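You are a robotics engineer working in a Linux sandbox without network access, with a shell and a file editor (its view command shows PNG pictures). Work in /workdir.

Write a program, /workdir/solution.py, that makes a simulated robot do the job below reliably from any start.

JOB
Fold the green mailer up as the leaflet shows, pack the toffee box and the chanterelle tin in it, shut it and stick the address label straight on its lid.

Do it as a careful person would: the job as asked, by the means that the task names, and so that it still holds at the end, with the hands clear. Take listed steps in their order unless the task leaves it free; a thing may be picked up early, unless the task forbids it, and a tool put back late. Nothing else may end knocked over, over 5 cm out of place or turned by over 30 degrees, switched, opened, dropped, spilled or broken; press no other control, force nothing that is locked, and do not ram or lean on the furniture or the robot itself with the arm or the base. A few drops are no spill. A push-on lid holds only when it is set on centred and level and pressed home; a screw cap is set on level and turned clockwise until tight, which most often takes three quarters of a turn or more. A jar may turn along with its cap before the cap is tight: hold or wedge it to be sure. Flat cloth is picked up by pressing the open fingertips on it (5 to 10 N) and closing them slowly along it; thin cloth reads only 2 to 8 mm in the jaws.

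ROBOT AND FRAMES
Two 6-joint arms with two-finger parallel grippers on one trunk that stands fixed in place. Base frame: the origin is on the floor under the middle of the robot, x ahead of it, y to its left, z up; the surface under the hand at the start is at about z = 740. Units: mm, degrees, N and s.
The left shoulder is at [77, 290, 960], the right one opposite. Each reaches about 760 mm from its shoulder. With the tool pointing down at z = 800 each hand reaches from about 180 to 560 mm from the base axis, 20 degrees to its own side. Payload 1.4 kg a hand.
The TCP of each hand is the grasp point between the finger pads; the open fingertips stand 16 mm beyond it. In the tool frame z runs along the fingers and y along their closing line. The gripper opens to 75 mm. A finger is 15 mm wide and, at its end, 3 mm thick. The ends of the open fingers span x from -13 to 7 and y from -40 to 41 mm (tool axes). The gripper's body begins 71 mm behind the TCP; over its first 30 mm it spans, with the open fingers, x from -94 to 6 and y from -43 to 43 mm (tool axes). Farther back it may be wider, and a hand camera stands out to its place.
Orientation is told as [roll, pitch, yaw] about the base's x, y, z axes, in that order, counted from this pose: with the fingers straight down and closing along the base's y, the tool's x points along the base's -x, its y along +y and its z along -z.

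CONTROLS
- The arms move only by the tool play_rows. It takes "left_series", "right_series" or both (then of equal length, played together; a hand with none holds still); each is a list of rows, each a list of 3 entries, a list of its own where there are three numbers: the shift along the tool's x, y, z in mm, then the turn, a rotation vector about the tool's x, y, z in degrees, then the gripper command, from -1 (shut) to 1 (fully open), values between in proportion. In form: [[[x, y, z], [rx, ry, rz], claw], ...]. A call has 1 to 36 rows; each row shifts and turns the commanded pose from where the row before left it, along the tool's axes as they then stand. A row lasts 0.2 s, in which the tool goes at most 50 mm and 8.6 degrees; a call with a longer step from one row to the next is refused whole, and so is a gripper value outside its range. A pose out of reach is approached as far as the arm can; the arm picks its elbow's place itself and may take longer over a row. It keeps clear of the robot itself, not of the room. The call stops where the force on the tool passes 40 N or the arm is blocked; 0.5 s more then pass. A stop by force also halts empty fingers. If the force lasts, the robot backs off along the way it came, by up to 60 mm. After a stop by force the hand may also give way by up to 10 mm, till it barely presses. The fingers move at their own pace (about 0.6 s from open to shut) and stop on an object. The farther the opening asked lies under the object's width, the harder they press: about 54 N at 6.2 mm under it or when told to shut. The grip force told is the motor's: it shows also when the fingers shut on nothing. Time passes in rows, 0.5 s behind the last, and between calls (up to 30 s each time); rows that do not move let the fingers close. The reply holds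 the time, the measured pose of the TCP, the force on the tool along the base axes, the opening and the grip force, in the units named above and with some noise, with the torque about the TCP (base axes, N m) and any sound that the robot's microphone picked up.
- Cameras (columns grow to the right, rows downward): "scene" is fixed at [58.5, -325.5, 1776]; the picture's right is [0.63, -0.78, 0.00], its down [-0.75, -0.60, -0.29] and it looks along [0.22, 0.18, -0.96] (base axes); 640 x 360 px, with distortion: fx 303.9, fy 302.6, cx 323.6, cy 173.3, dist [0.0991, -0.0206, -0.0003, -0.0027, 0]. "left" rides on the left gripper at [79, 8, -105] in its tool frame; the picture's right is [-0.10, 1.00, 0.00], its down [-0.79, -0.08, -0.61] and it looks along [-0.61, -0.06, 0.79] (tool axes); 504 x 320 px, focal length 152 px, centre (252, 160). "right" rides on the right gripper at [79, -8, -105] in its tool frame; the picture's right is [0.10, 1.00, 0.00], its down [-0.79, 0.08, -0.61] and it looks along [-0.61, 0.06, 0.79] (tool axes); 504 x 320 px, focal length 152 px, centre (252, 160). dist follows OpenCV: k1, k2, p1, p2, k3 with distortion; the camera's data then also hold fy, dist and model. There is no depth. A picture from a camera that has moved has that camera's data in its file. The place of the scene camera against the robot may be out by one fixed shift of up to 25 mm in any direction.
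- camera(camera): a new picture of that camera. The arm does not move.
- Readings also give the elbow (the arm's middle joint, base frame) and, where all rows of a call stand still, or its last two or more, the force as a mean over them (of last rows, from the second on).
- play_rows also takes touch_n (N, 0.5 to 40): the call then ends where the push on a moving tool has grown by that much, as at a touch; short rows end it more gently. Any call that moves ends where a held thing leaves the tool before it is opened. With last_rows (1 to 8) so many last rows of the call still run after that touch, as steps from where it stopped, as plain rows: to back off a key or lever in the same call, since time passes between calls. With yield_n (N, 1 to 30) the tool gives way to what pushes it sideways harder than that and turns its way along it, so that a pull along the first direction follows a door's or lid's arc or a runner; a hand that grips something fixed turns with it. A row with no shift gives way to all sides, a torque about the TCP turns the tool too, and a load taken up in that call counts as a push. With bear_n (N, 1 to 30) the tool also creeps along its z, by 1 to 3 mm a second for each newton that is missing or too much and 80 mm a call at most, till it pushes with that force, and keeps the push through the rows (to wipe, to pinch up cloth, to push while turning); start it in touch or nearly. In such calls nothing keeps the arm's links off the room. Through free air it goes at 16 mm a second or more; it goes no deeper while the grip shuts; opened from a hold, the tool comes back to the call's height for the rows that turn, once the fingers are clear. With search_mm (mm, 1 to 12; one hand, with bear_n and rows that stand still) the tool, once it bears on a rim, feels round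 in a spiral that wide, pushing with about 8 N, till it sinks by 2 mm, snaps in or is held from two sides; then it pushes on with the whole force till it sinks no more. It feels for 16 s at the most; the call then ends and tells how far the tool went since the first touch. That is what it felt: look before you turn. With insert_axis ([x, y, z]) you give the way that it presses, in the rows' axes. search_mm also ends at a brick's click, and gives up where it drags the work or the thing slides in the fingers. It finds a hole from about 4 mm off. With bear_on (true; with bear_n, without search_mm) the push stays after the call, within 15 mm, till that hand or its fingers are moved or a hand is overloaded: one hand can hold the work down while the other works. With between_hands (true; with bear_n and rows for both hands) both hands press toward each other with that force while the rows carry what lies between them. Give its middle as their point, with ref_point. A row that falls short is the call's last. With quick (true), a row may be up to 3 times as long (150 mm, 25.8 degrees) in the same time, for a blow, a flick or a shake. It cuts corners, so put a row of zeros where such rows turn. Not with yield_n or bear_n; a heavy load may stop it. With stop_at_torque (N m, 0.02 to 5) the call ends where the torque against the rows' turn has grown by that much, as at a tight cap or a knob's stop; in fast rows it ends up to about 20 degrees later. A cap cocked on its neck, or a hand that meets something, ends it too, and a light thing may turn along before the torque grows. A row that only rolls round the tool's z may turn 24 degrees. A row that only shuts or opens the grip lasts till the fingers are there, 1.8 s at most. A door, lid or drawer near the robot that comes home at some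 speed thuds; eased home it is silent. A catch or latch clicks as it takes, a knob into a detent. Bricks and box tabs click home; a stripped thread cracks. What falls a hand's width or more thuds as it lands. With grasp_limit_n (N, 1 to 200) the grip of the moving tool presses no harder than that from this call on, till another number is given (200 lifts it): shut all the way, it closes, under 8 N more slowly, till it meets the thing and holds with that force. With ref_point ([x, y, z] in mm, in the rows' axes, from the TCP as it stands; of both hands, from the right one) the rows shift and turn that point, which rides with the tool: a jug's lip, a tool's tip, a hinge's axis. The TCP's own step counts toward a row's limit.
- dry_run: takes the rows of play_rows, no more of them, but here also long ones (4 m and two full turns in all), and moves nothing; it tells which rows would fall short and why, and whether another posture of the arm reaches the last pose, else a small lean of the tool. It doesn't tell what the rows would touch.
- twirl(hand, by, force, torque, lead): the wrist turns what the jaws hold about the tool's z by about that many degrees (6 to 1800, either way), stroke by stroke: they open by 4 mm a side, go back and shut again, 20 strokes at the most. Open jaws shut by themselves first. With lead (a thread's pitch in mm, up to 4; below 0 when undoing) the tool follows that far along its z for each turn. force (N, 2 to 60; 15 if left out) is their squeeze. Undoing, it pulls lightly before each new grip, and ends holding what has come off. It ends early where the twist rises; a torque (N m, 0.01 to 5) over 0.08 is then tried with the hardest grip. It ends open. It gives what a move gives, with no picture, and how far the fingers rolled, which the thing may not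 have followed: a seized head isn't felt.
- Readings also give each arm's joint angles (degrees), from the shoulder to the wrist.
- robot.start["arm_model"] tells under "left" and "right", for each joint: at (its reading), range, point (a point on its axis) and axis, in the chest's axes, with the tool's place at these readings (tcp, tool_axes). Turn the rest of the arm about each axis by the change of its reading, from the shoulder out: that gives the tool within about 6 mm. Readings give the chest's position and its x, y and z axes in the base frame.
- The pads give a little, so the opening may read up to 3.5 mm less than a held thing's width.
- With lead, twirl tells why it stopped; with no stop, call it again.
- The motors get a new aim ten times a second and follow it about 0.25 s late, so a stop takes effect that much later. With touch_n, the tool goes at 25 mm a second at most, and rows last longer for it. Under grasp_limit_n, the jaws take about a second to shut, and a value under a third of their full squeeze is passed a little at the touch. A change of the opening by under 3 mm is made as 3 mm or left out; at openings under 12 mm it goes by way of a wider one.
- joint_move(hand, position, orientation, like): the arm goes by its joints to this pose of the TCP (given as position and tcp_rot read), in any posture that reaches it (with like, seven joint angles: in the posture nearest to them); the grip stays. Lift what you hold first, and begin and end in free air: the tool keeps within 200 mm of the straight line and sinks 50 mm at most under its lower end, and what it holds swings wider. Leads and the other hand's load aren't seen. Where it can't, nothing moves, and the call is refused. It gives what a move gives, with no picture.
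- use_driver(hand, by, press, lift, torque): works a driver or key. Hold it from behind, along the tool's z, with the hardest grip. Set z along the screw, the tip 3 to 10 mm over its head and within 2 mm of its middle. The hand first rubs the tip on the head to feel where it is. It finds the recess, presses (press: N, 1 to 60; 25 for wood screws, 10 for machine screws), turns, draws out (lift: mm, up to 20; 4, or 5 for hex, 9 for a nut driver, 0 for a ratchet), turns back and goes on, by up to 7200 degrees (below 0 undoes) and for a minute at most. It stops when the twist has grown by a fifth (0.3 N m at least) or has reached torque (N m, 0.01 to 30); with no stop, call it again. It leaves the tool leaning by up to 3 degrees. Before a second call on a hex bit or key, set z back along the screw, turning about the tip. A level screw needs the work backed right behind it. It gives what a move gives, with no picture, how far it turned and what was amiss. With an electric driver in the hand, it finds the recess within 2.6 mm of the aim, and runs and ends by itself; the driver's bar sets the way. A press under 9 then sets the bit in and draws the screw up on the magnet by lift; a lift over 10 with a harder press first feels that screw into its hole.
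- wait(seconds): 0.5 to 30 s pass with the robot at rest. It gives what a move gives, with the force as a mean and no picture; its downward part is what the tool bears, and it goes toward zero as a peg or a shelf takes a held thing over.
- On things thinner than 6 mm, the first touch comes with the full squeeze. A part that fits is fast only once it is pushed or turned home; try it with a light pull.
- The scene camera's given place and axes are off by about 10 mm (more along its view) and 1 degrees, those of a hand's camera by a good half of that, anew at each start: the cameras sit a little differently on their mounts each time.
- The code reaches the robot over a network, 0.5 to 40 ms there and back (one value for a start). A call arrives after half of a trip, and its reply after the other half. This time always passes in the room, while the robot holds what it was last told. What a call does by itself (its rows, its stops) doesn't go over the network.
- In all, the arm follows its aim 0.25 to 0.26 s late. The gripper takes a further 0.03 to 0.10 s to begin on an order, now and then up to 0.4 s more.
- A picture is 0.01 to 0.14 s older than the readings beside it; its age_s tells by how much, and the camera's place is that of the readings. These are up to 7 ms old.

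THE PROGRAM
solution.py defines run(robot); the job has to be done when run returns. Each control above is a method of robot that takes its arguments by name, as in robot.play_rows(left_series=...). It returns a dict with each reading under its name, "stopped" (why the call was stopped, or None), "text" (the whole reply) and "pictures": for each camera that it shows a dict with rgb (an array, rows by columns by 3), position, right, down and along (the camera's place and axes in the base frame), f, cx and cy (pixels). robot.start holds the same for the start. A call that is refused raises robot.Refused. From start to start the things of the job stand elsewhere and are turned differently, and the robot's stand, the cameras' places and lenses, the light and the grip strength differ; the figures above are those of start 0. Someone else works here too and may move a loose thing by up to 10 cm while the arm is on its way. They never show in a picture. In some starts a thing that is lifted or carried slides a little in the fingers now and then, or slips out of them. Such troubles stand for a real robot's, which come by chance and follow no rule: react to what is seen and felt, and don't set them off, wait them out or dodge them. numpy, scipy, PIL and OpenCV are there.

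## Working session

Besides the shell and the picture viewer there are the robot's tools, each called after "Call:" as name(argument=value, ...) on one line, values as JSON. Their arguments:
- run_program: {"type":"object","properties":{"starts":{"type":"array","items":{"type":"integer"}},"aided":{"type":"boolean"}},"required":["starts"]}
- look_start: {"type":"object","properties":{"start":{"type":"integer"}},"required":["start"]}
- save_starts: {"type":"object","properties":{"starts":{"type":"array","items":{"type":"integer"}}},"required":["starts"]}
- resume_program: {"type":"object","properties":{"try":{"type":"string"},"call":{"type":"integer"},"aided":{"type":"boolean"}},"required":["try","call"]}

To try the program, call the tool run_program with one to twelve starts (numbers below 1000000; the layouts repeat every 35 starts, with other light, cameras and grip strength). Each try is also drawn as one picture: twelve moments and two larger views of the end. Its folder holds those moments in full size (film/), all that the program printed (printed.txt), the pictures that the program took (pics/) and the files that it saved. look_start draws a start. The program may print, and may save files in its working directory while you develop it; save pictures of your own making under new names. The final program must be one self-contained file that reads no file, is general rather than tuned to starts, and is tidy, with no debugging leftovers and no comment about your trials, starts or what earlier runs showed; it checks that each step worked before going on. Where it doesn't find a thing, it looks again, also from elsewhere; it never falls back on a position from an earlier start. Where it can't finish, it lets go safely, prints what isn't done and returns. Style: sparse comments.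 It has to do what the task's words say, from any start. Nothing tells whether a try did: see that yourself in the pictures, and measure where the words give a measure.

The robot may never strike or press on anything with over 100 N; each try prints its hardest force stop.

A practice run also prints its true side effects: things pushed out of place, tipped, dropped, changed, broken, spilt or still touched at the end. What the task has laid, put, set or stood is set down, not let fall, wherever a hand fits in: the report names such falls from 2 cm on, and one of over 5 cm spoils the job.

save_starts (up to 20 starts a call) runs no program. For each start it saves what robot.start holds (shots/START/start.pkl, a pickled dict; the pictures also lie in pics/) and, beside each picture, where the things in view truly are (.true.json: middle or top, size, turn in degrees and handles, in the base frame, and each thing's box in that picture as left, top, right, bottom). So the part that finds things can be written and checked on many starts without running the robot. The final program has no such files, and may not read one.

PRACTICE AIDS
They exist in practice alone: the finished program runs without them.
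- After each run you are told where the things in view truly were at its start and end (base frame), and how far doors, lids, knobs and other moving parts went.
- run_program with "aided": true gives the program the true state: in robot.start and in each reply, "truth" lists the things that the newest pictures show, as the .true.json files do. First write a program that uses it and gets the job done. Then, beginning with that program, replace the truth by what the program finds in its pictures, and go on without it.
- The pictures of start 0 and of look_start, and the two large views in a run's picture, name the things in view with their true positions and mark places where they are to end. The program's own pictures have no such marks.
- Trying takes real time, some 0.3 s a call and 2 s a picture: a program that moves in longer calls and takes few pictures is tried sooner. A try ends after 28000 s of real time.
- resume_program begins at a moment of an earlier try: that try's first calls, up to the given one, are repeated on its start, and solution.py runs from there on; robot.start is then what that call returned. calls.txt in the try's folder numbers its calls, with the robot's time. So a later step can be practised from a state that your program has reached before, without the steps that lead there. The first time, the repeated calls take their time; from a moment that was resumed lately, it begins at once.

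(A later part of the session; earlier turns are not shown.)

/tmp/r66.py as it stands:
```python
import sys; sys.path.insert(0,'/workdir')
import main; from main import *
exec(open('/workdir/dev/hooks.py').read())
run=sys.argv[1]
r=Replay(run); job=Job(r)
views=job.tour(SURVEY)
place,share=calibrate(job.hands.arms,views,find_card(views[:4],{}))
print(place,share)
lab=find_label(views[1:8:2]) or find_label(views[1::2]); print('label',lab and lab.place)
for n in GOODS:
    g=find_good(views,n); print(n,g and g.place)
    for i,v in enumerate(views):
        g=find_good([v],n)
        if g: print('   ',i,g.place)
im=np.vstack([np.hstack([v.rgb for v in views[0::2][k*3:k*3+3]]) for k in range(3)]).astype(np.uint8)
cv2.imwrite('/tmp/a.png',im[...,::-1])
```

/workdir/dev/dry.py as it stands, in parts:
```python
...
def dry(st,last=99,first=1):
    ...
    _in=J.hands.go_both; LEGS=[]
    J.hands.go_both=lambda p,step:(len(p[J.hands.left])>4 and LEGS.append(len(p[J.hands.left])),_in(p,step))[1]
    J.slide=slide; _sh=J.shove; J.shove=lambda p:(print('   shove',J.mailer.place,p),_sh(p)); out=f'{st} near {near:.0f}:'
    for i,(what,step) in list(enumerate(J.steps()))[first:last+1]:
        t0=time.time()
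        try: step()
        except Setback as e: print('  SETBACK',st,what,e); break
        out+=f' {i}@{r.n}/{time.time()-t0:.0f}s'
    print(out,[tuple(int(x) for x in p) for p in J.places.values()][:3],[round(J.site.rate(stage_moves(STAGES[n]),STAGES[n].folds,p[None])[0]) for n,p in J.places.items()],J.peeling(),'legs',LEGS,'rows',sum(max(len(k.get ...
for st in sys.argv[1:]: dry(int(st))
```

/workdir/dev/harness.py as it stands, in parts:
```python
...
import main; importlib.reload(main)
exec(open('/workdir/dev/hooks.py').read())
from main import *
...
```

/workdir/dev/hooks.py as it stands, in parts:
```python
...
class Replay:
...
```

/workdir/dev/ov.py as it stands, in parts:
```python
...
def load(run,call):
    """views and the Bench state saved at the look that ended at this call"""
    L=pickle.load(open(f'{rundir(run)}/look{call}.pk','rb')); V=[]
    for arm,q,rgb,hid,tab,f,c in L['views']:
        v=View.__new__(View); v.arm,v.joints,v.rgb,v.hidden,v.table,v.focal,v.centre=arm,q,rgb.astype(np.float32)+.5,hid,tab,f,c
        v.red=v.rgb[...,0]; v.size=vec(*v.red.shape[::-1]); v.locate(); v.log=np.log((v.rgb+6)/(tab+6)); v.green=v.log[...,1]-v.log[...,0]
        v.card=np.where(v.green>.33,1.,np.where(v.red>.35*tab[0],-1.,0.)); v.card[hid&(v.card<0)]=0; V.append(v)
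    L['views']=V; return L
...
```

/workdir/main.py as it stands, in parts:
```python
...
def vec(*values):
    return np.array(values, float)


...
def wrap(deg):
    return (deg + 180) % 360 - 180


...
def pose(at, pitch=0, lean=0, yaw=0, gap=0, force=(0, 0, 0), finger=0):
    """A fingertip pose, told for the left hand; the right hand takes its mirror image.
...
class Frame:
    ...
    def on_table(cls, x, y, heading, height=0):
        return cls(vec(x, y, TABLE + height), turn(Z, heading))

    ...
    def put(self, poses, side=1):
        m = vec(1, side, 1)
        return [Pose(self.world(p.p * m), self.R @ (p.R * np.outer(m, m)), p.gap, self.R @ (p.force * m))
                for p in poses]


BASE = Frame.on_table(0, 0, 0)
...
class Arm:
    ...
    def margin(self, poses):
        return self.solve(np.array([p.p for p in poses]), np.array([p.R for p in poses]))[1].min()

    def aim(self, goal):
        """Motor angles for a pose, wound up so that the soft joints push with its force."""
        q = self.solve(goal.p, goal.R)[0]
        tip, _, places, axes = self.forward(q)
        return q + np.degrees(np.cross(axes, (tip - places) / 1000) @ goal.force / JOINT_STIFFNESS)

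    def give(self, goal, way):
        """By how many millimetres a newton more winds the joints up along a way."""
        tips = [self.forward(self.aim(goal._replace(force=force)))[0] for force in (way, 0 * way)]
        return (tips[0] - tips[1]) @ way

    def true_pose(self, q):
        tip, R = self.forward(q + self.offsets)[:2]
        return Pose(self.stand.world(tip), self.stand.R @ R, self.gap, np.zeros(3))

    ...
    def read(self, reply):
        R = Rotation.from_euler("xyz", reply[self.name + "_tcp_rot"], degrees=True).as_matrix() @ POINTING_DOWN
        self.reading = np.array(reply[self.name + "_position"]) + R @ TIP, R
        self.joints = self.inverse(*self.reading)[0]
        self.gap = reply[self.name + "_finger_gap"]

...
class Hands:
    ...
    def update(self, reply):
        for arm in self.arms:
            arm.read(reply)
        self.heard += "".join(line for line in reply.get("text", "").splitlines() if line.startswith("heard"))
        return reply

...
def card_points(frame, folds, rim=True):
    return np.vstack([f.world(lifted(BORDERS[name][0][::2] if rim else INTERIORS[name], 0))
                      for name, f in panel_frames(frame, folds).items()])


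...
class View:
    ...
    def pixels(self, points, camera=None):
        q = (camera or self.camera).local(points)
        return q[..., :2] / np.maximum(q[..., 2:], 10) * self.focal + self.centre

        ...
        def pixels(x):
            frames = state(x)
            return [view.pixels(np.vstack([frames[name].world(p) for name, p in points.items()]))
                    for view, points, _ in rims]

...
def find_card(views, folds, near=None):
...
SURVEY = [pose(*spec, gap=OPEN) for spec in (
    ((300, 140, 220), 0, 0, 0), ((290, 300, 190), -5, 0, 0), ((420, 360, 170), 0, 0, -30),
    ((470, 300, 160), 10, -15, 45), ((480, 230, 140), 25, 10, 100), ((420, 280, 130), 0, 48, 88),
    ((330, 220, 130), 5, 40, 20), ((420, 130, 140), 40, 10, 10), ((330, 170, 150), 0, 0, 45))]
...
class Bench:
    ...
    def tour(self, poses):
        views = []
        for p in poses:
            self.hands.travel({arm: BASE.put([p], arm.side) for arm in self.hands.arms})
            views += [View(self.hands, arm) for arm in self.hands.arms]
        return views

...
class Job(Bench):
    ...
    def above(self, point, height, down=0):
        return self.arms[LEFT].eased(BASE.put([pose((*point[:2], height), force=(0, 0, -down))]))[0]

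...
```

View /tmp/a.png

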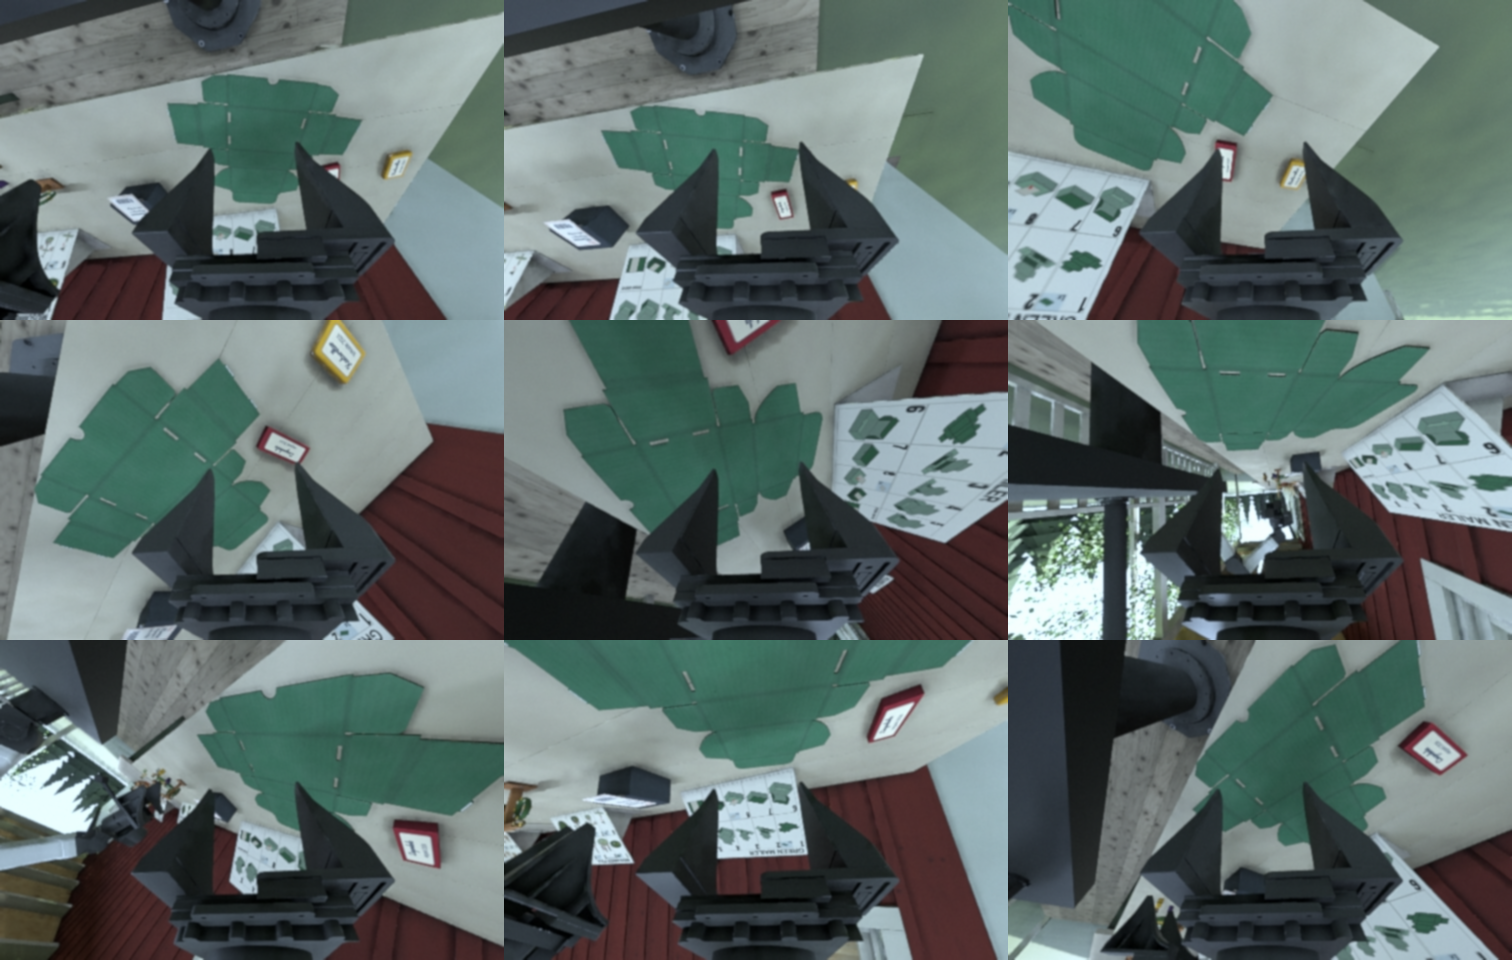

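```bash
cd /workdir; cut -c1-210 runs/100_start50/log.txt | grep -v ' off ' | head -60; echo; cut -c1-210 runs/100_start53/log.txt | grep -v 'look True' | grep -v ' off ' | head -70; python3 /tmp/r66.py runs/100_start50
```

```text
== 0 find the mailer, the goods and the label
!! [27] Setback: the flat mailer was not found.
## 0 ok @54 119s [386. 220. 132.]   
{'front wall': array([362.,  55., 110.]), 'back wall': array([362.,  40.,  95.]), 'right ears': array([374.,  85.,  10.]), 'left side': array([362.,  70., -15.]), 'right side': array([398., 160.,   0.]), 'packi
== 1 make room for folding
 [56] good tof True [580. 403. 119.] err [-20.  14.] 2
 [60] good tof True [300. 567. 119.] err [-28.   8.] 2
## 1 ok @60 51s [365. 220. 140.]   
== 2 raise the front wall
 [64] look True [347. 227. 143.] d [-20.  -0.   9.] err [-18.   7.   3.] [(144, 0.8), (147, 0.8)] 
 [68] look True [346. 228. 143.] d [-1.  1.  0.] err [-19.   8.   3.] [(116, 0.79), (117, 0.79)] 
 [73] look True [345.  60.  97.] d [-5. 20.  7.] err [-14.   8.   1.] [(155, 0.95)] 
 [77] look True [350.  60.  99.] d [6. 1. 2.] err [-9.  8.  3.] [(149, 0.81)] 
 [82] look True [351.  39.  89.] d [ 1. -1. -1.] err [-8.  7.  3.] [(163, 0.85)] 
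 [85] look True [352.  40.  89.] d [ 1.  0. -0.] err [-7.  8.  3.] [(82, 0.83)] 
 [88] look True [350.  42.  89.] d [-1.  2. -0.] err [-9. 10.  3.] [(44, 0.83)] 
 [97] look True [349.  42.  89.] d [-1.  0.  0.] err [-10.  10.   3.] [(177, 0.82)] fr12/9
 [102] look True [364.  56. 113.] d [2. 1. 3.] err [-10.  12.   3.] [(131, 0.7), (133, 0.71)] fr13/9
 [106] look True [361.  48. 111.] d [-3. -8. -2.] err [-13.   4.   1.] [(179, 0.84)] fr10/9
 [109] look True [356.  57. 110.] d [-5.  8. -1.] err [-18.  14.  -0.] [(66, 0.91)] fr10/9
 [116] look True [359.  58. 111.] d [3. 1. 1.] err [-14.  11.   2.] [(245, 0.9), (244, 0.89)] fr79/84
## 2 ok @116 212s [373.  47. 109.] fr84 lfe-6 rfe-6  
== 3 raise the back wall
 [120] look True [359.  54. 111.] d [ 0. -5.  0.] err [-14.   7.   2.] [(228, 0.81)] fr85/84
 [127] look True [365.  42.  96.] d [3. 2. 1.] err [-14.  12.   1.] [(141, 0.82)] fr90/84
 [130] look True [363.  40.  96.] d [-2. -2.  0.] err [-16.   9.   1.] [(99, 0.75), (98, 0.78)] fr90/84
 [138] look True [361.  40.  96.] d [-1. -0.  0.] err [-18.   9.   1.] [(120, 0.78), (126, 0.7)] fr86/84 tu17/10
 [141] look True [362.  36.  96.] d [ 1. -4.  0.] err [-17.   5.   1.] [(116, 0.82)] fr85/77 tu16/10
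 [158] look True [366.  36.  96.] d [ 4. -0.  0.] err [-13.   6.   1.] [(180, 0.92), (186, 0.92)] fr75/76 ba91/91 li-38/-38 tu8/7 lfe-4/-6 rfe0/-6 lbe-40/-44 rbe-45/-44
## 3 ok @158 186s [379.  30.  95.] fr76 ba91 li-38 tu7 lfe-6 lbe-44 rfe-6 rbe-44  
== 4 fold the right ears in
 [162] look True [366.  38.  96.] d [-0.  2. -0.] err [-13.   8.   1.] [(214, 0.81)] fr76/76 ba90/91 li-35/-38 tu7/7 lfe-7/-6 rfe-4/-6 lbe-44/-44 rbe-45/-44
 [166] look True [380.  85.  11.] d [6. 0. 1.] err [-9.  7.  2.] [(121, 0.85)] fr90/90 ba90/86 li-40/-37 tu5/7 lfe-7/-6 rfe-4/-6 lbe-44/-44 rbe-46/-44
 [170] look True [374.  88.  11.] d [-5.  3.  0.] err [-13.  10.   2.] [(200, 0.91), (202, 0.91)] fr91/90 ba81/81 li-37/-37 tu5/7 lfe-7/-6 rfe-7/-6 lbe-44/-44 rbe85/79
 [172] look True [373.  87.  11.] d [-2. -1. -0.] err [-14.   9.   2.] [(185, 0.9)] fr89/90 ba80/81 li-36/-37 tu7/7 lfe-7/-6 rfe-8/-6 lbe-44/-44 rbe85/79
 [176] look True [373.  88.  11.] d [1. 1. 0.] err [-13.   9.   2.] [(218, 0.87), (217, 0.87)] fr91/90 ba82/81 li-37/-37 tu5/7 lfe-7/-6 rfe86/80 lbe-44/-44 rbe86/79
## 4 ok @176 133s [386.  79.   9.] fr90 ba81 li-37 tu7 lfe-6 lbe-44 rfe80 rbe79  
== 5 fold the left ears in
 [181] look True [372.  88.  11.] d [-1. -1. -0.] err [-14.   9.   2.] [(246, 0.85)] fr87/85 ba81/81 li-37/-37 tu6/7 lfe-7/-6 rfe86/80 lbe-45/-44 rbe85/79
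 [185] look True [373.  68. -15.] d [11. -2.  0.] err [-11.   8.   2.] [(66, 0.91)] fr88/88 ba83/82 li-36/-37 tu6/7 lfe-7/-6 rfe86/80 lbe-44/-42 rbe85/79
 [189] look True [370.  68. -15.] d [-3.  0. -0.] err [-13.   9.   2.] [(181, 0.9), (179, 0.9)] fr90/88 ba81/80 li-35/-37 tu2/7 lfe-7/-6 rfe86/80 lbe85/81 rbe84/79
 [191] look True [369.  67. -14.] d [-0. -1.  1.] err [-14.   8.   3.] [(146, 0.76), (22, 0.21)] fr88/88 ba82/80 li-33/-37 tu2/7 lfe-9/-6 rfe86/80 lbe85/81 rbe84/79
 [195] look True [369.  69. -15.] d [-0.  2. -1.] err [-14.  10.   2.] [(175, 0.89), (178, 0.9)] fr84/88 ba80/80 li-34/-37 tu3/7 lfe85/80 rfe86/80 lbe86/81 rbe84/79
## 5 ok @195 114s [383.  59. -17.] fr88 ba80 li-37 tu7 lfe80 lbe81 rfe80 rbe79  
== 6 fold the left side wall
 [197] look True [370.  67. -15.] d [ 1. -2. -0.] err [-13.   8.   2.] [(102, 0.93)] fr90/88 ba79/80 li-34/-38 tu3/7 lfe85/80 rfe86/80 lbe85/81 rbe82/79
 [202] look True [370.  66. -15.] d [-0. -0. -0.] err [-13.   7.   2.] [(163, 0.89)] fr89/88 ba92/92 li-34/-38 tu3/7 lfe85/80 rfe85/80 lbe85/81 rbe82/79
  > 215 ['heard: click, click']
  > 216 ['stopped in row 8 (left hand): the force on the tool passed its limit at 43 N (the readings are from after the stop); the commanded pose is now the measured one']
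## 6 ok @221 219s [380.  57. -18.] fr89 ba88 li-38 tu7 lfe90 lbe90 lo90 lr90 li89 rfe80 rbe79  
== 7 fold the right side wall
 [225] look True [366.  63. -16.] d [-1. -0. -1.] err [-14.   6.   2.] [(289, 0.84)] fr91/89 ba86/88 li-35/-37 tu7/7 lfe83/90 rfe85/80 lbe83/90 rbe81/79 lo88/90
 [229] look True [397. 158.   0.] d [-1. -2.  0.] err [-15.  14.   2.] [(206, 0.88)] fr90/89 ba86/88 li-34/-37 tu6/7 lfe83/90 rfe85/80 lbe83/90 rbe81/78 lo86/90
  > 240 ['stopped in row 1 (right hand): the held thing left the tool; the commanded pose is now the measured one']
  > 243 ['heard: click, click']
## 7 ok @247 151s [415. 152.   0.] fr89 ba88 li-37 tu7 lfe90 lbe90 lo90 lr90 li91 rfe90 rbe90 ro90 rr92 ri87  
== 8 pack the toffee box
 [250] good tof True [303. 563. 121.] err [-25.   4.] 4
 [259] look True [400. 160.   1.] d [ 3. -6.  1.] err [-16.   9.   1.] [(202, 0.75), (70, 0.3)] fr89/89 ba86/89 li-34/-37 tu8/8 lfe83/90 rfe83/90 lbe83/90 rbe82/90 lo85/90 ro88/90
## 8 ok @265 50s [416. 151.   0.] fr89 ba89 li-37 tu8 lfe90 lbe90 lo90 lr88 li91 rfe90 rbe90 ro90 rr92 ri87  tof[-4.  0. 12.]-92 cha[-172.  472.    9.]-50

== 0 find the mailer, the goods and the label
## 0 ok @27 66s [512. 132. 152.]   
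{'front wall': array([386., -50.,  90.]), 'back wall': array([386., -50.,  90.]), 'right ears': array([434., 175.,   0.]), 'left side': array([434., 145.,   0.]), 'right side': array([386.,  -5.,   0.]), 'packi
== 1 make room for folding
 [29] good cha True [515. 431.  10.] err [-16.   5.] 0
 [33] good cha True [369. 507.  10.] err [-19.   4.] 0
## 1 ok @33 42s [512. 132. 152.]   
== 2 raise the front wall
## 2 ok @80 199s [395. -49.  90.] fr83  
== 3 raise the back wall
## 3 ok @115 146s [395. -49.  90.] fr79 ba91 li-36 tu10 lbe-42 rbe-42  
== 4 fold the right ears in
## 4 ok @133 153s [447. 165.  -1.] fr90 ba81 li-36 tu10 lbe-42 rfe79 rbe80  
== 5 fold the left ears in
 [138] look False [429. 169.  -1.] d [0. 0. 0.] err [-18.   4.   0.] [(225, 0.56), (225, 0.57)] fr91/84 ba82/81 li-35/-36 tu6/10 lfe-3/-1 rfe85/79 lbe-43/-42 rbe85/80
 [142] look False [429. 169.  -1.] d [0. 0. 0.] err [-18.   4.   0.] [(273, 0.52), (270, 0.53), (270, 0.52)] fr91/84 ba82/81 li-35/-36 tu6/10 lfe-3/-1 rfe85/79 lbe-43/-42 rbe85/80
## 5 ok @163 139s [450. 142.   0.] fr90 ba79 li-36 tu10 lfe79 lbe80 rfe79 rbe80  
== 6 fold the left side wall
  > 176 ['stopped in row 21 (left hand): the held thing left the tool; the commanded pose is now the measured one']
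  > 184 ['heard: click, click']
## 6 ok @189 204s [457. 138.  -1.] fr89 ba88 li-36 tu10 lfe90 lbe90 lo90 lr91 li88 rfe79 rbe80  
== 7 fold the right side wall
  > 211 ['heard: click, click']
## 7 ok @216 180s [406. -12.   1.] fr89 ba88 li-35 tu10 lfe90 lbe90 lo90 lr92 li89 rfe90 rbe90 ro90 rr92 ri87  
== 8 pack the toffee box
 [221] good tof True [666. 486. 131.] err [-19.   5.] 0
 [233] good tof False [669. 484. 129.] err [-19.   2.] 0
 [235] good tof True [666. 486. 129.] err [-22.   4.] 0
 [245] good tof False [665. 484. 127.] err [-23.   1.] -2
 [247] good tof True [668. 491. 129.] err [-20.   8.] 0
 [257] good tof False [666. 485. 127.] err [-23.   2.] -2
 [259] good tof True [669. 491. 129.] err [-20.   8.] 0
 [269] good tof False [667. 484. 127.] err [-22.   1.] -2
 [271] good tof True [669. 491. 129.] err [-20.   8.] 0
 [281] good tof False [667. 486. 127.] err [-23.   2.] -2
 [283] good tof True [670. 492. 129.] err [-20.   8.] 0
 [293] good tof False [668. 486. 128.] err [-22.   2.] -1
!! [293] Setback: the toffee box is out of reach.
 [303] good tof True [669. 490. 129.] err [-21.   6.] 0
 [315] good tof False [677. 488. 125.] err [-18.   1.] 0
 [317] good tof True [674. 491. 125.] err [-21.   4.] 0
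 [329] good tof False [676. 486. 121.] err [-18.   2.] -1
 [331] good tof True [672. 489. 122.] err [-22.   5.] 0
 [343] good tof False [675. 486. 121.] err [-18.   2.] -1
 [345] good tof True [674. 489. 122.] err [-19.   5.] 0
 [357] good tof False [674. 486. 121.] err [-19.   2.] 0
 [359] good tof True [672. 488. 122.] err [-21.   4.] 1
 [369] good tof False [671. 487. 121.] err [-22.   3.] 0
 [371] good tof True [673. 492. 122.] err [-20.   8.] 1
 [381] good tof False [671. 486. 119.] err [-22.   2.] -2
!! [381] Setback: the toffee box is out of reach.
 [391] good tof True [671. 489. 122.] err [-22.   5.] 1
 [403] good tof False [676. 486. 121.] err [-18.   2.] 0
 [405] good tof True [673. 488. 122.] err [-21.   4.] 1
 [417] good tof False [675. 486. 121.] err [-19.   2.] 0
 [419] good tof True [673. 489. 122.] err [-21.   5.] 1
 [431] good tof False [676. 486. 121.] err [-18.   2.] 0
 [433] good tof True [673. 489. 121.] err [-21.   5.] 0
 [445] good tof False [676. 486. 121.] err [-18.   2.] 0
 [447] good tof True [673. 489. 122.] err [-21.   5.] 1
 [457] good tof False [671. 487. 119.] err [-23.   3.] -2
 [459] good tof True [674. 492. 122.] err [-20.   8.] 1
 [471] good tof False [676. 486. 121.] err [-18.   2.] 0
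!! [471] Setback: the toffee box is out of reach.
## 8 FAIL @471 539s [406. -27.  -4.] fr89 ba89 li-35 tu10 lfe90 lbe90 lo90 lr90 li89 rfe90 rbe90 ro90 rr92 ri87  tof[252. 530.   9.]-55 cha[-55. 527.   9.]14
[332.7 339.8 -94.5] 0.19580731489741302
label None
toffee box [591.3 393.3 117.9]
    6 [592.7 394.7 118.5]
    12 [591.3 393.3 117.9]
    14 [586.  386.9 121.5]
    16 [582.7 388.3 118.4]
chanterelle tin [435.1 500.1 126.9]
    4 [435.1 500.1 126.9]
```

View /tmp/a.png

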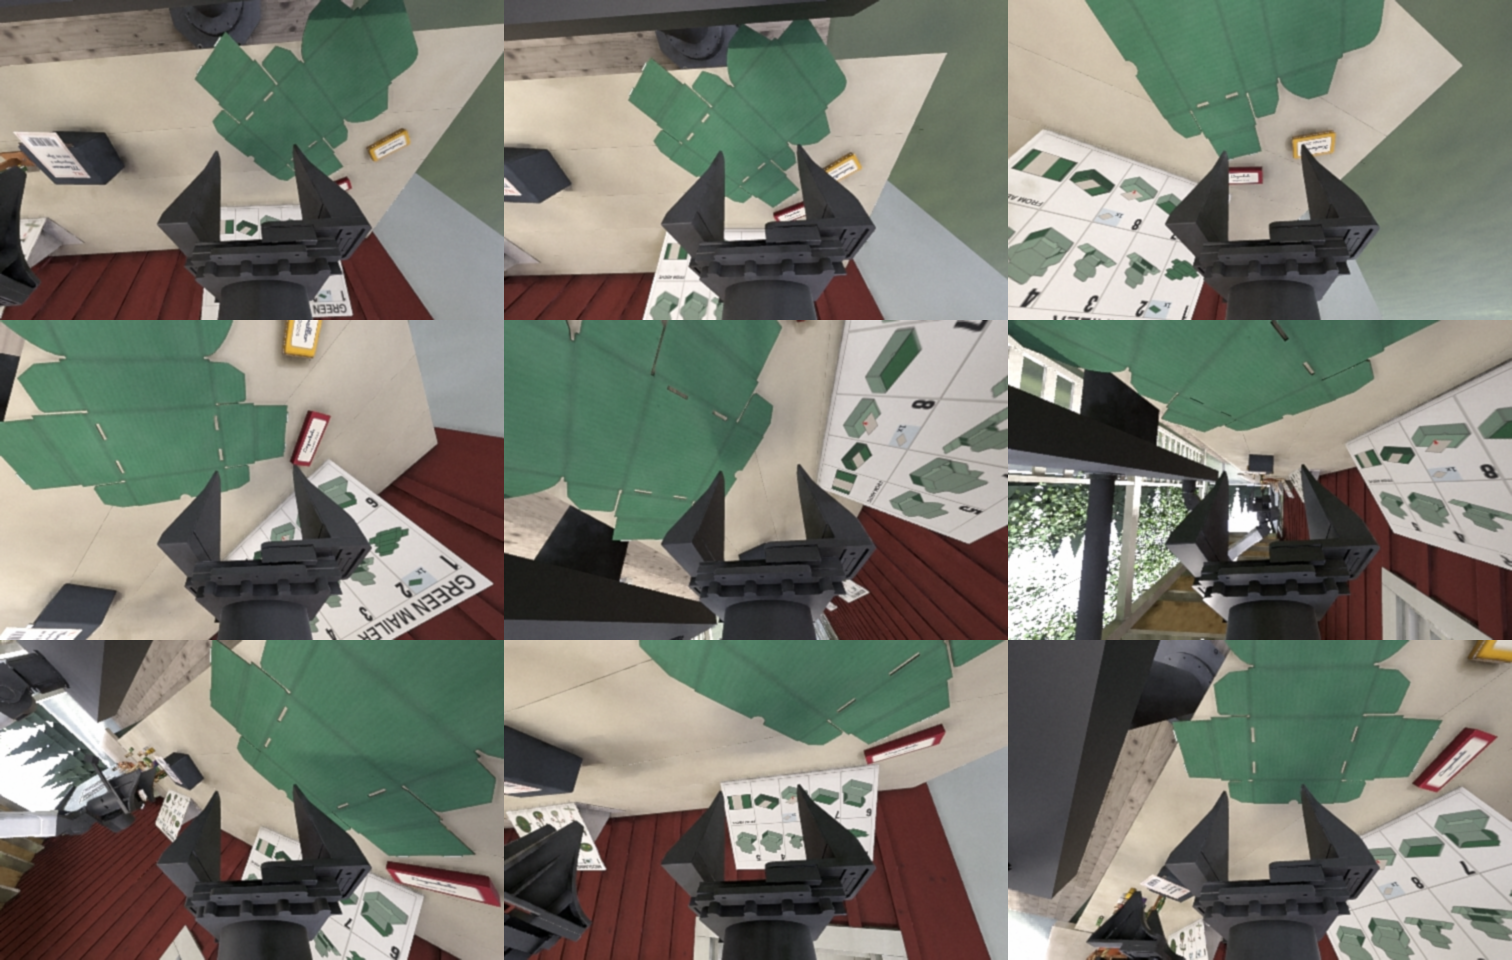

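```bash
cd /workdir; sed -n '/== 8/,$p' runs/100_start53/log.txt | cut -c1-170 | head -24; cat > /tmp/r53.py <<'E'
import sys; sys.path.insert(0,'/workdir')
import main; from main import *
exec(open('/workdir/dev/hooks.py').read())
job,n,tr=pickle.load(open('runs/100_start53/step7.pk','rb'))
st,lg=pickle.load(open('runs/100_start53/rec.pk','rb'))
arm=job.arms[1]
print(arm.links,arm.shoulder,arm.hand,arm.offsets,arm.mount, job.site.far)
for i in range(218,226):
    name,kw,r=lg[i]; arm.read(r) if 'left_position' in r else 0
    p=arm.now; print(i+1,name,len(kw.get('left_series',[])),(p.p-(0,0,740)).round(1),'tilt',np.degrees(np.arccos(-p.R[2,2])).round(),r.get('left_contact_force'),r.get('left_torque'))
for r_ in (560,600,640,680,700):
  for yaw in (0,90):
    print(r_,yaw,[(t,round(float(arm.margin(BASE.put([pose((77+r_,290,10),t,0,yaw)]))))) for t in range(0,61,10)])
print(job.goods['toffee box'].place)
g=job.above(job.goods['toffee box'].origin,18,12); print(g.p,np.degrees(np.arccos(-g.R[2,2])), arm.true_pose(arm.aim(g)).p, arm.give(g,-Z))
E
python3 /tmp/r53.py; ls runs/100_start53/pics | sed -n '95,125p' | tr '\n' ' '
```

```text
== 8 pack the toffee box
 [218] l  off [-2.5 -2.5 -1.4] F [ 0.  0. -6.] felt [ 3. -1.  7.] gap 9.0
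 [221] good tof True [666. 486. 131.] err [-19.   5.] 0
 [222] l  off [-17.   -4.2  -8.9] F [  0.   0. -12.] felt [-5. -3. 18.] gap 0.0
 [223] l  off [-2.7 -1.  -9.5] F [  0.   0. -12.] felt [ 6.  2. -2.] gap 0.0
 [233] good tof False [669. 484. 129.] err [-19.   2.] 0
 [235] good tof True [666. 486. 129.] err [-22.   4.] 0
 [236] l  off [-19.5  -4.8 -11.9] F [  0.   0. -12.] felt [-1. -1. 16.] gap 0.0
 [237] l  off [ -2.3  -1.  -10.1] F [  0.   0. -12.] felt [ 5.  2. -1.] gap 0.0
 [245] good tof False [665. 484. 127.] err [-23.   1.] -2
 [247] good tof True [668. 491. 129.] err [-20.   8.] 0
 [248] l  off [-16.5  -2.4  -9.1] F [  0.   0. -12.] felt [-8. -4. 17.] gap 0.0
 [249] l  off [-2.4  0.5 -9.2] F [  0.   0. -12.] felt [ 8.  2. -2.] gap 0.0
 [257] good tof False [666. 485. 127.] err [-23.   2.] -2
 [259] good tof True [669. 491. 129.] err [-20.   8.] 0
 [260] l  off [-17.1  -2.9  -9.2] F [  0.   0. -12.] felt [-7. -3. 18.] gap 0.0
 [261] l  off [ -2.2  -0.5 -10. ] F [  0.   0. -12.] felt [ 5.  1. -1.] gap 0.0
 [269] good tof False [667. 484. 127.] err [-22.   1.] -2
 [271] good tof True [669. 491. 129.] err [-20.   8.] 0
 [272] l  off [-16.1  -2.2  -8.9] F [  0.   0. -12.] felt [-6. -2. 17.] gap 0.0
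 [273] l  off [ -2.1   1.2 -10. ] F [  0.   0. -12.] felt [ 4.  1. -0.] gap 0.0
 [281] good tof False [667. 486. 127.] err [-23.   2.] -2
 [283] good tof True [670. 492. 129.] err [-20.   8.] 0
 [284] l  off [-15.8  -1.8  -8.2] F [  0.   0. -12.] felt [-1. -0. 16.] gap 0.0
[264.  252.3  73.9] [ 20.   0. 960.] [ 45.5  -0.  182.4] [0.6 0.9 1.1 2.  0.4 2.7] [ 7.7  1.9 -3.6 -0.1  0.6  0.7] 700.0
219 play_rows 6 [381.4  70.5  91.2] tilt 29.0 [1.8, 0.0, -2.5] [-0.05, 0.0, -0.02]
220 play_rows 23 [664.8 483.   94. ] tilt 40.0 [-10.6, -2.3, -0.3] [-0.01, -0.02, 0.0]
221 camera 0 [664.8 483.   94. ] tilt 40.0 None None
222 play_rows 16 [648.6 481.6   9.1] tilt 36.0 [-5.1, -2.8, 18.1] [-0.02, 0.12, 0.05]
223 play_rows 21 [462.3 404.    8.5] tilt 0.0 [5.9, 1.9, -1.8] [-0.01, 0.0, -0.04]
224 play_rows 9 [463.1 404.5 108. ] tilt 1.0 [-1.4, 0.7, -1.5] [0.0, -0.07, -0.03]
225 camera 0 [463.1 404.5 108. ] tilt 1.0 None None
226 play_rows 4 [403.8 403.8 170.1] tilt 1.0 [6.0, 0.5, 0.3] [-0.01, -0.01, 0.04]
560 0 [(0, -45), (10, -23), (20, 0), (30, 22), (40, 43), (50, 62), (60, 49)]
560 90 [(0, -24), (10, -2), (20, 20), (30, 34), (40, 33), (50, 33), (60, 32)]
600 0 [(0, -65), (10, -43), (20, -20), (30, 2), (40, 23), (50, 42), (60, 56)]
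600 90 [(0, -44), (10, -21), (20, 0), (30, 21), (40, 33), (50, 32), (60, 32)]
640 0 [(0, -85), (10, -63), (20, -40), (30, -18), (40, 3), (50, 22), (60, 37)]
640 90 [(0, -63), (10, -41), (20, -19), (30, 1), (40, 19), (50, 32), (60, 31)]
680 0 [(0, -105), (10, -83), (20, -60), (30, -38), (40, -17), (50, 2), (60, 17)]
680 90 [(0, -83), (10, -61), (20, -39), (30, -19), (40, 0), (50, 14), (60, 25)]
700 0 [(0, -115), (10, -92), (20, -70), (30, -48), (40, -27), (50, -8), (60, 7)]
700 90 [(0, -93), (10, -71), (20, -49), (30, -29), (40, -10), (50, 4), (60, 15)]
[666.8 482.4 130.7]
[666.8 482.4 758. ] 40.00000000000001 [630.5 470.3 726. ] 3.066016432911397
138_left.json 138_left.png 139_right.json 139_right.png 142_left.json 142_left.png 143_right.json 143_right.png 148_right.json 148_right.png 153_right.json 153_right.png 155_right.json 155_right.png 160_right.json 160_right.png 165_left.json 165_left.png 166_right.json 166_right.png 169_left.json 169_left.png 170_right.json 170_right.png 173_left.json 173_left.png 174_right.json 174_right.png 176_left.json 176_left.png 177_right.json 
```

```bash
cd /workdir; cat /tmp/dry.py; ls /tmp/mock | head -80 | tr '\n' ' '; nproc; cat /tmp/sub.py
```

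```text
# dry run of Job with truth instead of vision
import sys,os,json; os.makedirs('/tmp/mock',exist_ok=True); os.chdir('/tmp/mock'); sys.path.insert(0,'/workdir/dev')
exec(open('/workdir/dev/harness.py').read()); from mock2 import Mock
def dry(st,last=99,first=1):
    r=Rec(Mock(st)); J=Job(r); T={}
    for f in glob.glob(f'/workdir/shots/{st}/pics/*.true.json'):
        for t in json.load(open(f))['things']: T[t['name']]=t
    l=T['address label']; m=T['green mailer']; J.mailer=Frame.on_table(*m['centre'][:2],m['yaw']+90); J.label=Frame.on_table(*l['centre'][:2],l['yaw']+90,75)
    J.goods={n:Frame.on_table(*T[n]['centre'][:2],T[n]['yaw']) for n in GOODS}
    near=np.clip(min(min(g.origin[0] for g in J.goods.values())-70,l['centre'][0]-70,m['centre'][0]-90),170,315)
    J.site=Site(J.arms,J.label,np.array([[-1,0,near],[0,1,-l['centre'][1]-820]]),J.mailer); f=f'/tmp/mock/plan{st}.pk'
    if os.path.exists(f): J.places=pickle.load(open(f,'rb'))
    else:
        J.places={}; p=None
        for n,s in STAGES.items(): J.places[n]=p=J.site.choose(s,p)
        J.places['nudging']=J.site.choose(NUDGING,J.places['front wall'])
        pickle.dump(J.places,open(f,'wb'))
    J.hands.travel({a:BASE.put(SURVEY[-1:],a.side) for a in J.hands.arms})
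    Bench.look=lambda s,*a,**k:True; Job.see_good=lambda s,n:True; Job.see_label=lambda s:True; Job.in_box=lambda s,n:True; Job.see_lid=lambda s:0; View.whiteness=lambda s,l:.4; main.expect=lambda c,t:c or t.startswith(('the jaws','the wall','the label','the tuck')) or 'slipped' in t or print('EXPECT',t); main.ONE_PLY=main.TWO_PLY=(-9,99); main.WING_PLY=-1
    Job.lift_flap=lambda s,k:(s.approach(k),s.play(k,[p._replace(force=0*Z) for p in k.poses]))
    _fly=Bench.fly
    def fly(s,side,goal):
        a=s.arms[side]; pts=s.obstacles(side); tr=[]; r.r.hook=lambda m:tr.append(Pose(m.pose[a.name][0]+m.pose[a.name][1]@TIP,m.pose[a.name][1],m.gap[a.name],None)); n=r.n
        _fly(s,side,goal); r.r.hook=None; c=[clearance(p,pts) for p in tr]
        if min(c)<8: print(f'   fly {a.name} n={n} rows {len(tr)} c {c[0]:.0f} {min(c):.0f} {c[-1]:.0f} ->',s.mailer.local(goal.p).round())
    J.fly=fly.__get__(J); _sl=J.slide
    def slide(n,spot): print('   slide',n[:3],J.goods[n].origin[:2],spot[:2]); _sl(n,spot)
    _in=J.hands.go_both; LEGS=[]
    J.hands.go_both=lambda p,step:(len(p[J.hands.left])>4 and LEGS.append(len(p[J.hands.left])),_in(p,step))[1]
    J.hands.__class__.heard=property(lambda s:'click',lambda s,v:0); J.slide=slide; _sh=J.shove; J.shove=lambda p:(print('   shove',J.mailer.place,p),_sh(p)); out=f'{st} near {near:.0f}:'
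    for i,(what,step) in list(enumerate(J.steps()))[first:last+1]:
        t0=time.time()
        try: step()
        except Setback as e: print('  SETBACK',st,what,e); break
        out+=f' {i}@{r.n}/{time.time()-t0:.0f}s'
    print(out,[tuple(int(x) for x in p) for p in [J.places[k] for k in('nudging','front wall','back wall','right ears')]],[round(J.site.rate(stage_moves({**STAGES,'nudging':NUDGING}[n]),{**STAGES,'nudging':NUDGING}[n].folds,p[None])[0]) for n,p in J.places.items()],J.peeling(),'legs',LEGS,'rows',sum(max(len(k.get('left_series',[])),len(k.get('right_series',[]))) for _,k,_ in r.log),flush=True)
for st in sys.argv[1:]: dry(int(st))
a0_scene.pkl a1_scene.pkl a2_scene.pkl a3_scene.pkl a4_scene.pkl a5_scene.pkl a_right.pkl a_scene.pkl away_scene.pkl b0_scene.pkl b1_scene.pkl b2_scene.pkl b3_scene.pkl b_right.pkl b_scene.pkl c_right.pkl c_scene.pkl d0_scene.pkl d1_scene.pkl d2_scene.pkl d3_scene.pkl d4_scene.pkl d_scene.pkl e_right.pkl e_scene.pkl end_scene.pkl f_scene.pkl in_scene.pkl lay0_scene.pkl lay1_scene.pkl lay2_scene.pkl lay3_scene.pkl log.pk log.txt marks.pk nud0.pk nud1.pk nud10.pk nud11.pk nud12.pk nud13.pk nud14.pk nud15.pk nud16.pk nud17.pk nud18.pk nud19.pk nud2.pk nud20.pk nud21.pk nud22.pk nud23.pk nud24.pk nud25.pk nud26.pk nud27.pk nud28.pk nud29.pk nud3.pk nud30.pk nud31.pk nud32.pk nud33.pk nud34.pk nud4.pk nud5.pk nud6.pk nud7.pk nud8.pk nud9.pk open_scene.pkl out.txt plan5.pk press_scene.pkl rec.pk shut_scene.pkl touch_scene.pkl 2
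def sub(f,a,b):
    f='/workdir/src/'+[n for n in __import__('os').listdir('/workdir/src') if n.startswith(f)][0]
    s=open(f).read(); assert s.count(a)==1,(f,a,s.count(a)); open(f,'w').write(s.replace(a,b))
```

```bash
cd /workdir; cat > /tmp/r50.py <<'E'
import sys; sys.path.insert(0,'/workdir')
import main; from main import *
exec(open('/workdir/dev/hooks.py').read())
r=Replay('runs/100_start50'); job=Job(r)
views=job.tour(SURVEY)
p=find_card(views[:4],{}); print(p, find_card(views,{}))
ims=[]
for v in views[:4]:
    im=np.stack([v.card<0,v.card>0,v.hidden],-1).astype(np.uint8)*160
    for pl,c in((p,(255,255,255)),((386,220,132),(255,255,0))):
        for q in v.pixels(card_points(Frame.on_table(*pl),{})): cv2.circle(im,tuple(map(int,q.clip(-999,999))),1,c,-1)
    ims.append(im); print(v.table)
cv2.imwrite('/tmp/a.png',np.vstack([np.hstack(ims[:2]),np.hstack(ims[2:])])[...,::-1])
E
python3 /tmp/r50.py
```

```text
[343.3 313.3 -97.3] [380.  226.7 127.3]
[191.3 178.8 159.7]
[209.4 193.2 173.5]
[215.6 202.2 181.3]
[210.7 195.2 175.9]
```

View /tmp/a.png

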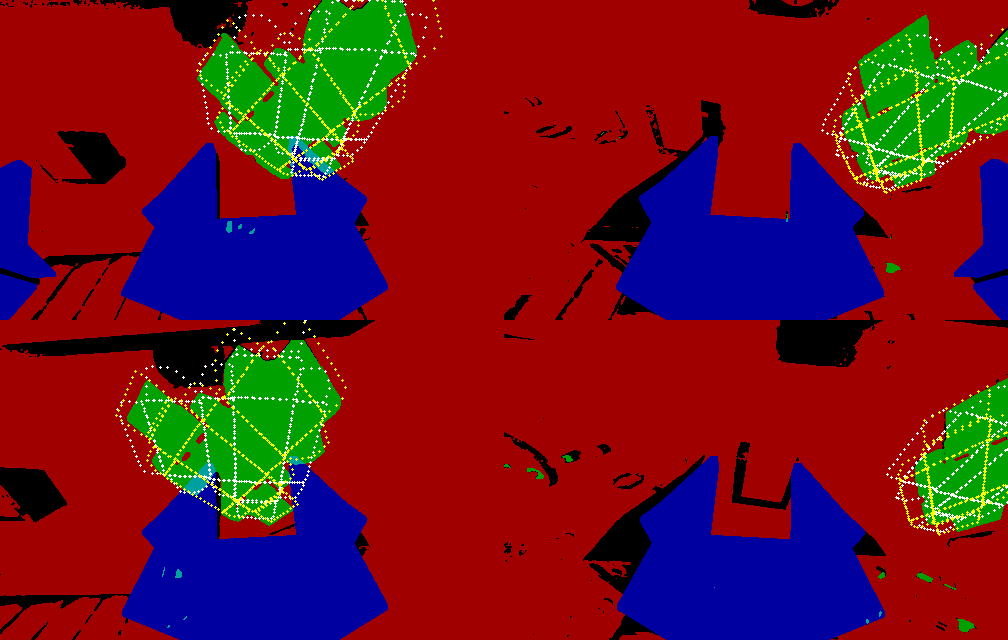

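```bash
cd /workdir; cat > /tmp/sv.py <<'E'
import os; os.environ['OMP_NUM_THREADS']='1'; os.environ['OPENBLAS_NUM_THREADS']='1'
import sys; sys.path.insert(0,'/workdir')
import main; from main import *
exec(open('/workdir/dev/hooks.py').read())
seen=set(); runs=[]
for d in sorted(glob.glob('runs/*_start*'))[::-1]:
    s=int(d.split('start')[1])
    if s in seen or not os.path.exists(d+'/rec.pk') or not os.path.exists(d+'/log.txt') or '== 0' not in open(d+'/log.txt').read(): continue
    seen.add(s); runs.append(d)
k=int(sys.argv[1])
for d in runs[k::2]:
    try:
        r=Replay(d); job=Job(r); views=job.tour(SURVEY)
    except Exception as e: print(d,'skip',str(e)[:40]); continue
    T={}
    for n,kw,rep in r.log[:27]: T.update({t['name']:t for t in rep.get('truth',[])})
    m=T['green mailer']; tp=vec(*m['centre'][:2],m['yaw']+90); out=[]
    for some in (views,views[:4],views[::2],views[:4]+views[6:8]+views[-2:]):
        t0=time.time(); e=find_card(some,{})-tp; e[2]=wrap(e[2]); out.append(f'{e.round()} {time.time()-t0:.0f}s')
    print(d,*out,flush=True)
E
(python3 /tmp/sv.py 0 > /tmp/sv0.txt & python3 /tmp/sv.py 1 > /tmp/sv1.txt; wait); cat /tmp/sv0.txt /tmp/sv1.txt
```

```text
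runs/100_start69 [-10.  -3.   1.] 18s [  0. -13.  -1.] 4s [ 7. -9. -3.] 10s [  0. -19.   1.] 8s
runs/100_start53 [25. -5. -2.] 17s [25. -5. -2.] 3s [31. -9.  3.] 8s [25. -5. -2.] 7s
runs/099_start5 [-17.  -6.   2.] 16s [16. -9. -2.] 3s [ -7. -16.  -0.] 8s [6. 8. 0.] 9s
runs/099_start42 [  5. -13.   3.] 14s [5. 0. 4.] 3s [ 25. -17.   1.] 7s [5. 0. 4.] 6s
runs/095_start21 [24. -8. -0.] 11s [ 24. -11.  -0.] 3s [ 17. -11.  -0.] 7s [ 24. -11.  -0.] 6s
runs/095_start14 [-6. 11. -2.] 13s [ 7. 24.  0.] 3s [ 27.  98. 126.] 6s [ 4. 21.  1.] 6s
runs/086_start29 [-5. -1.  0.] 15s [ 2. -8. -5.] 4s [22.  9.  0.] 7s [ 15. -18.   0.] 8s
runs/086_start2 [19. -1.  0.] 17s [ 15. -11.   0.] 3s [12.  6.  0.] 7s [12.  2.  0.] 7s
runs/081_start0 [12. 10. -5.] 11s [22. 17. -2.] 2s [ -2. -10.   3.] 6s [22. 13. -2.] 6s
runs/100_start66 [ 2. -5. -0.] 21s [-8. -5.  2.] 4s [  2. -12.   8.] 10s [ 2. -5. -0.] 7s
runs/100_start50 [-6.  7. -5.] 14s [-43.  93. 131.] 3s [ 1. -7. -7.] 8s [-16.   7.  -2.] 8s
runs/099_start47 [ 7. 13.  0.] 16s [17. 16.  0.] 3s [  4. -17.   0.] 8s [21. 13.  0.] 6s
runs/099_start38 [-21.   1.  -0.] 13s [-24.  18.  -0.] 4s [-17.   8.  -1.] 6s [-24.  18.  -0.] 6s
runs/095_start17 [-15. -19.  -1.] 15s [ -9. -19.   2.] 4s [  1. -23.  -1.] 9s [-15. -23.  -1.] 5s
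runs/086_start4 [ 15. -14.  -0.] 13s [ 15. -21.  -3.] 2s [ 12. -41.  -2.] 5s [ 12. -24.  -3.] 5s
runs/086_start26 [-14. -27.   2.] 15s [16. -7.  3.] 5s [-11. -37.   8.] 10s [ 19. -10.   2.] 8s
runs/081_start33 [ 7. 24. -4.] 13s [ 7. 17. -4.] 3s [ 24. -13.   4.] 8s [-3. 11.  2.] 8s
runs/066_start10 [ 2. 11. -1.] 11s [-5.  7. -1.] 2s [-31.  -3.   7.] 6s [-1. -9. -4.] 6s
```

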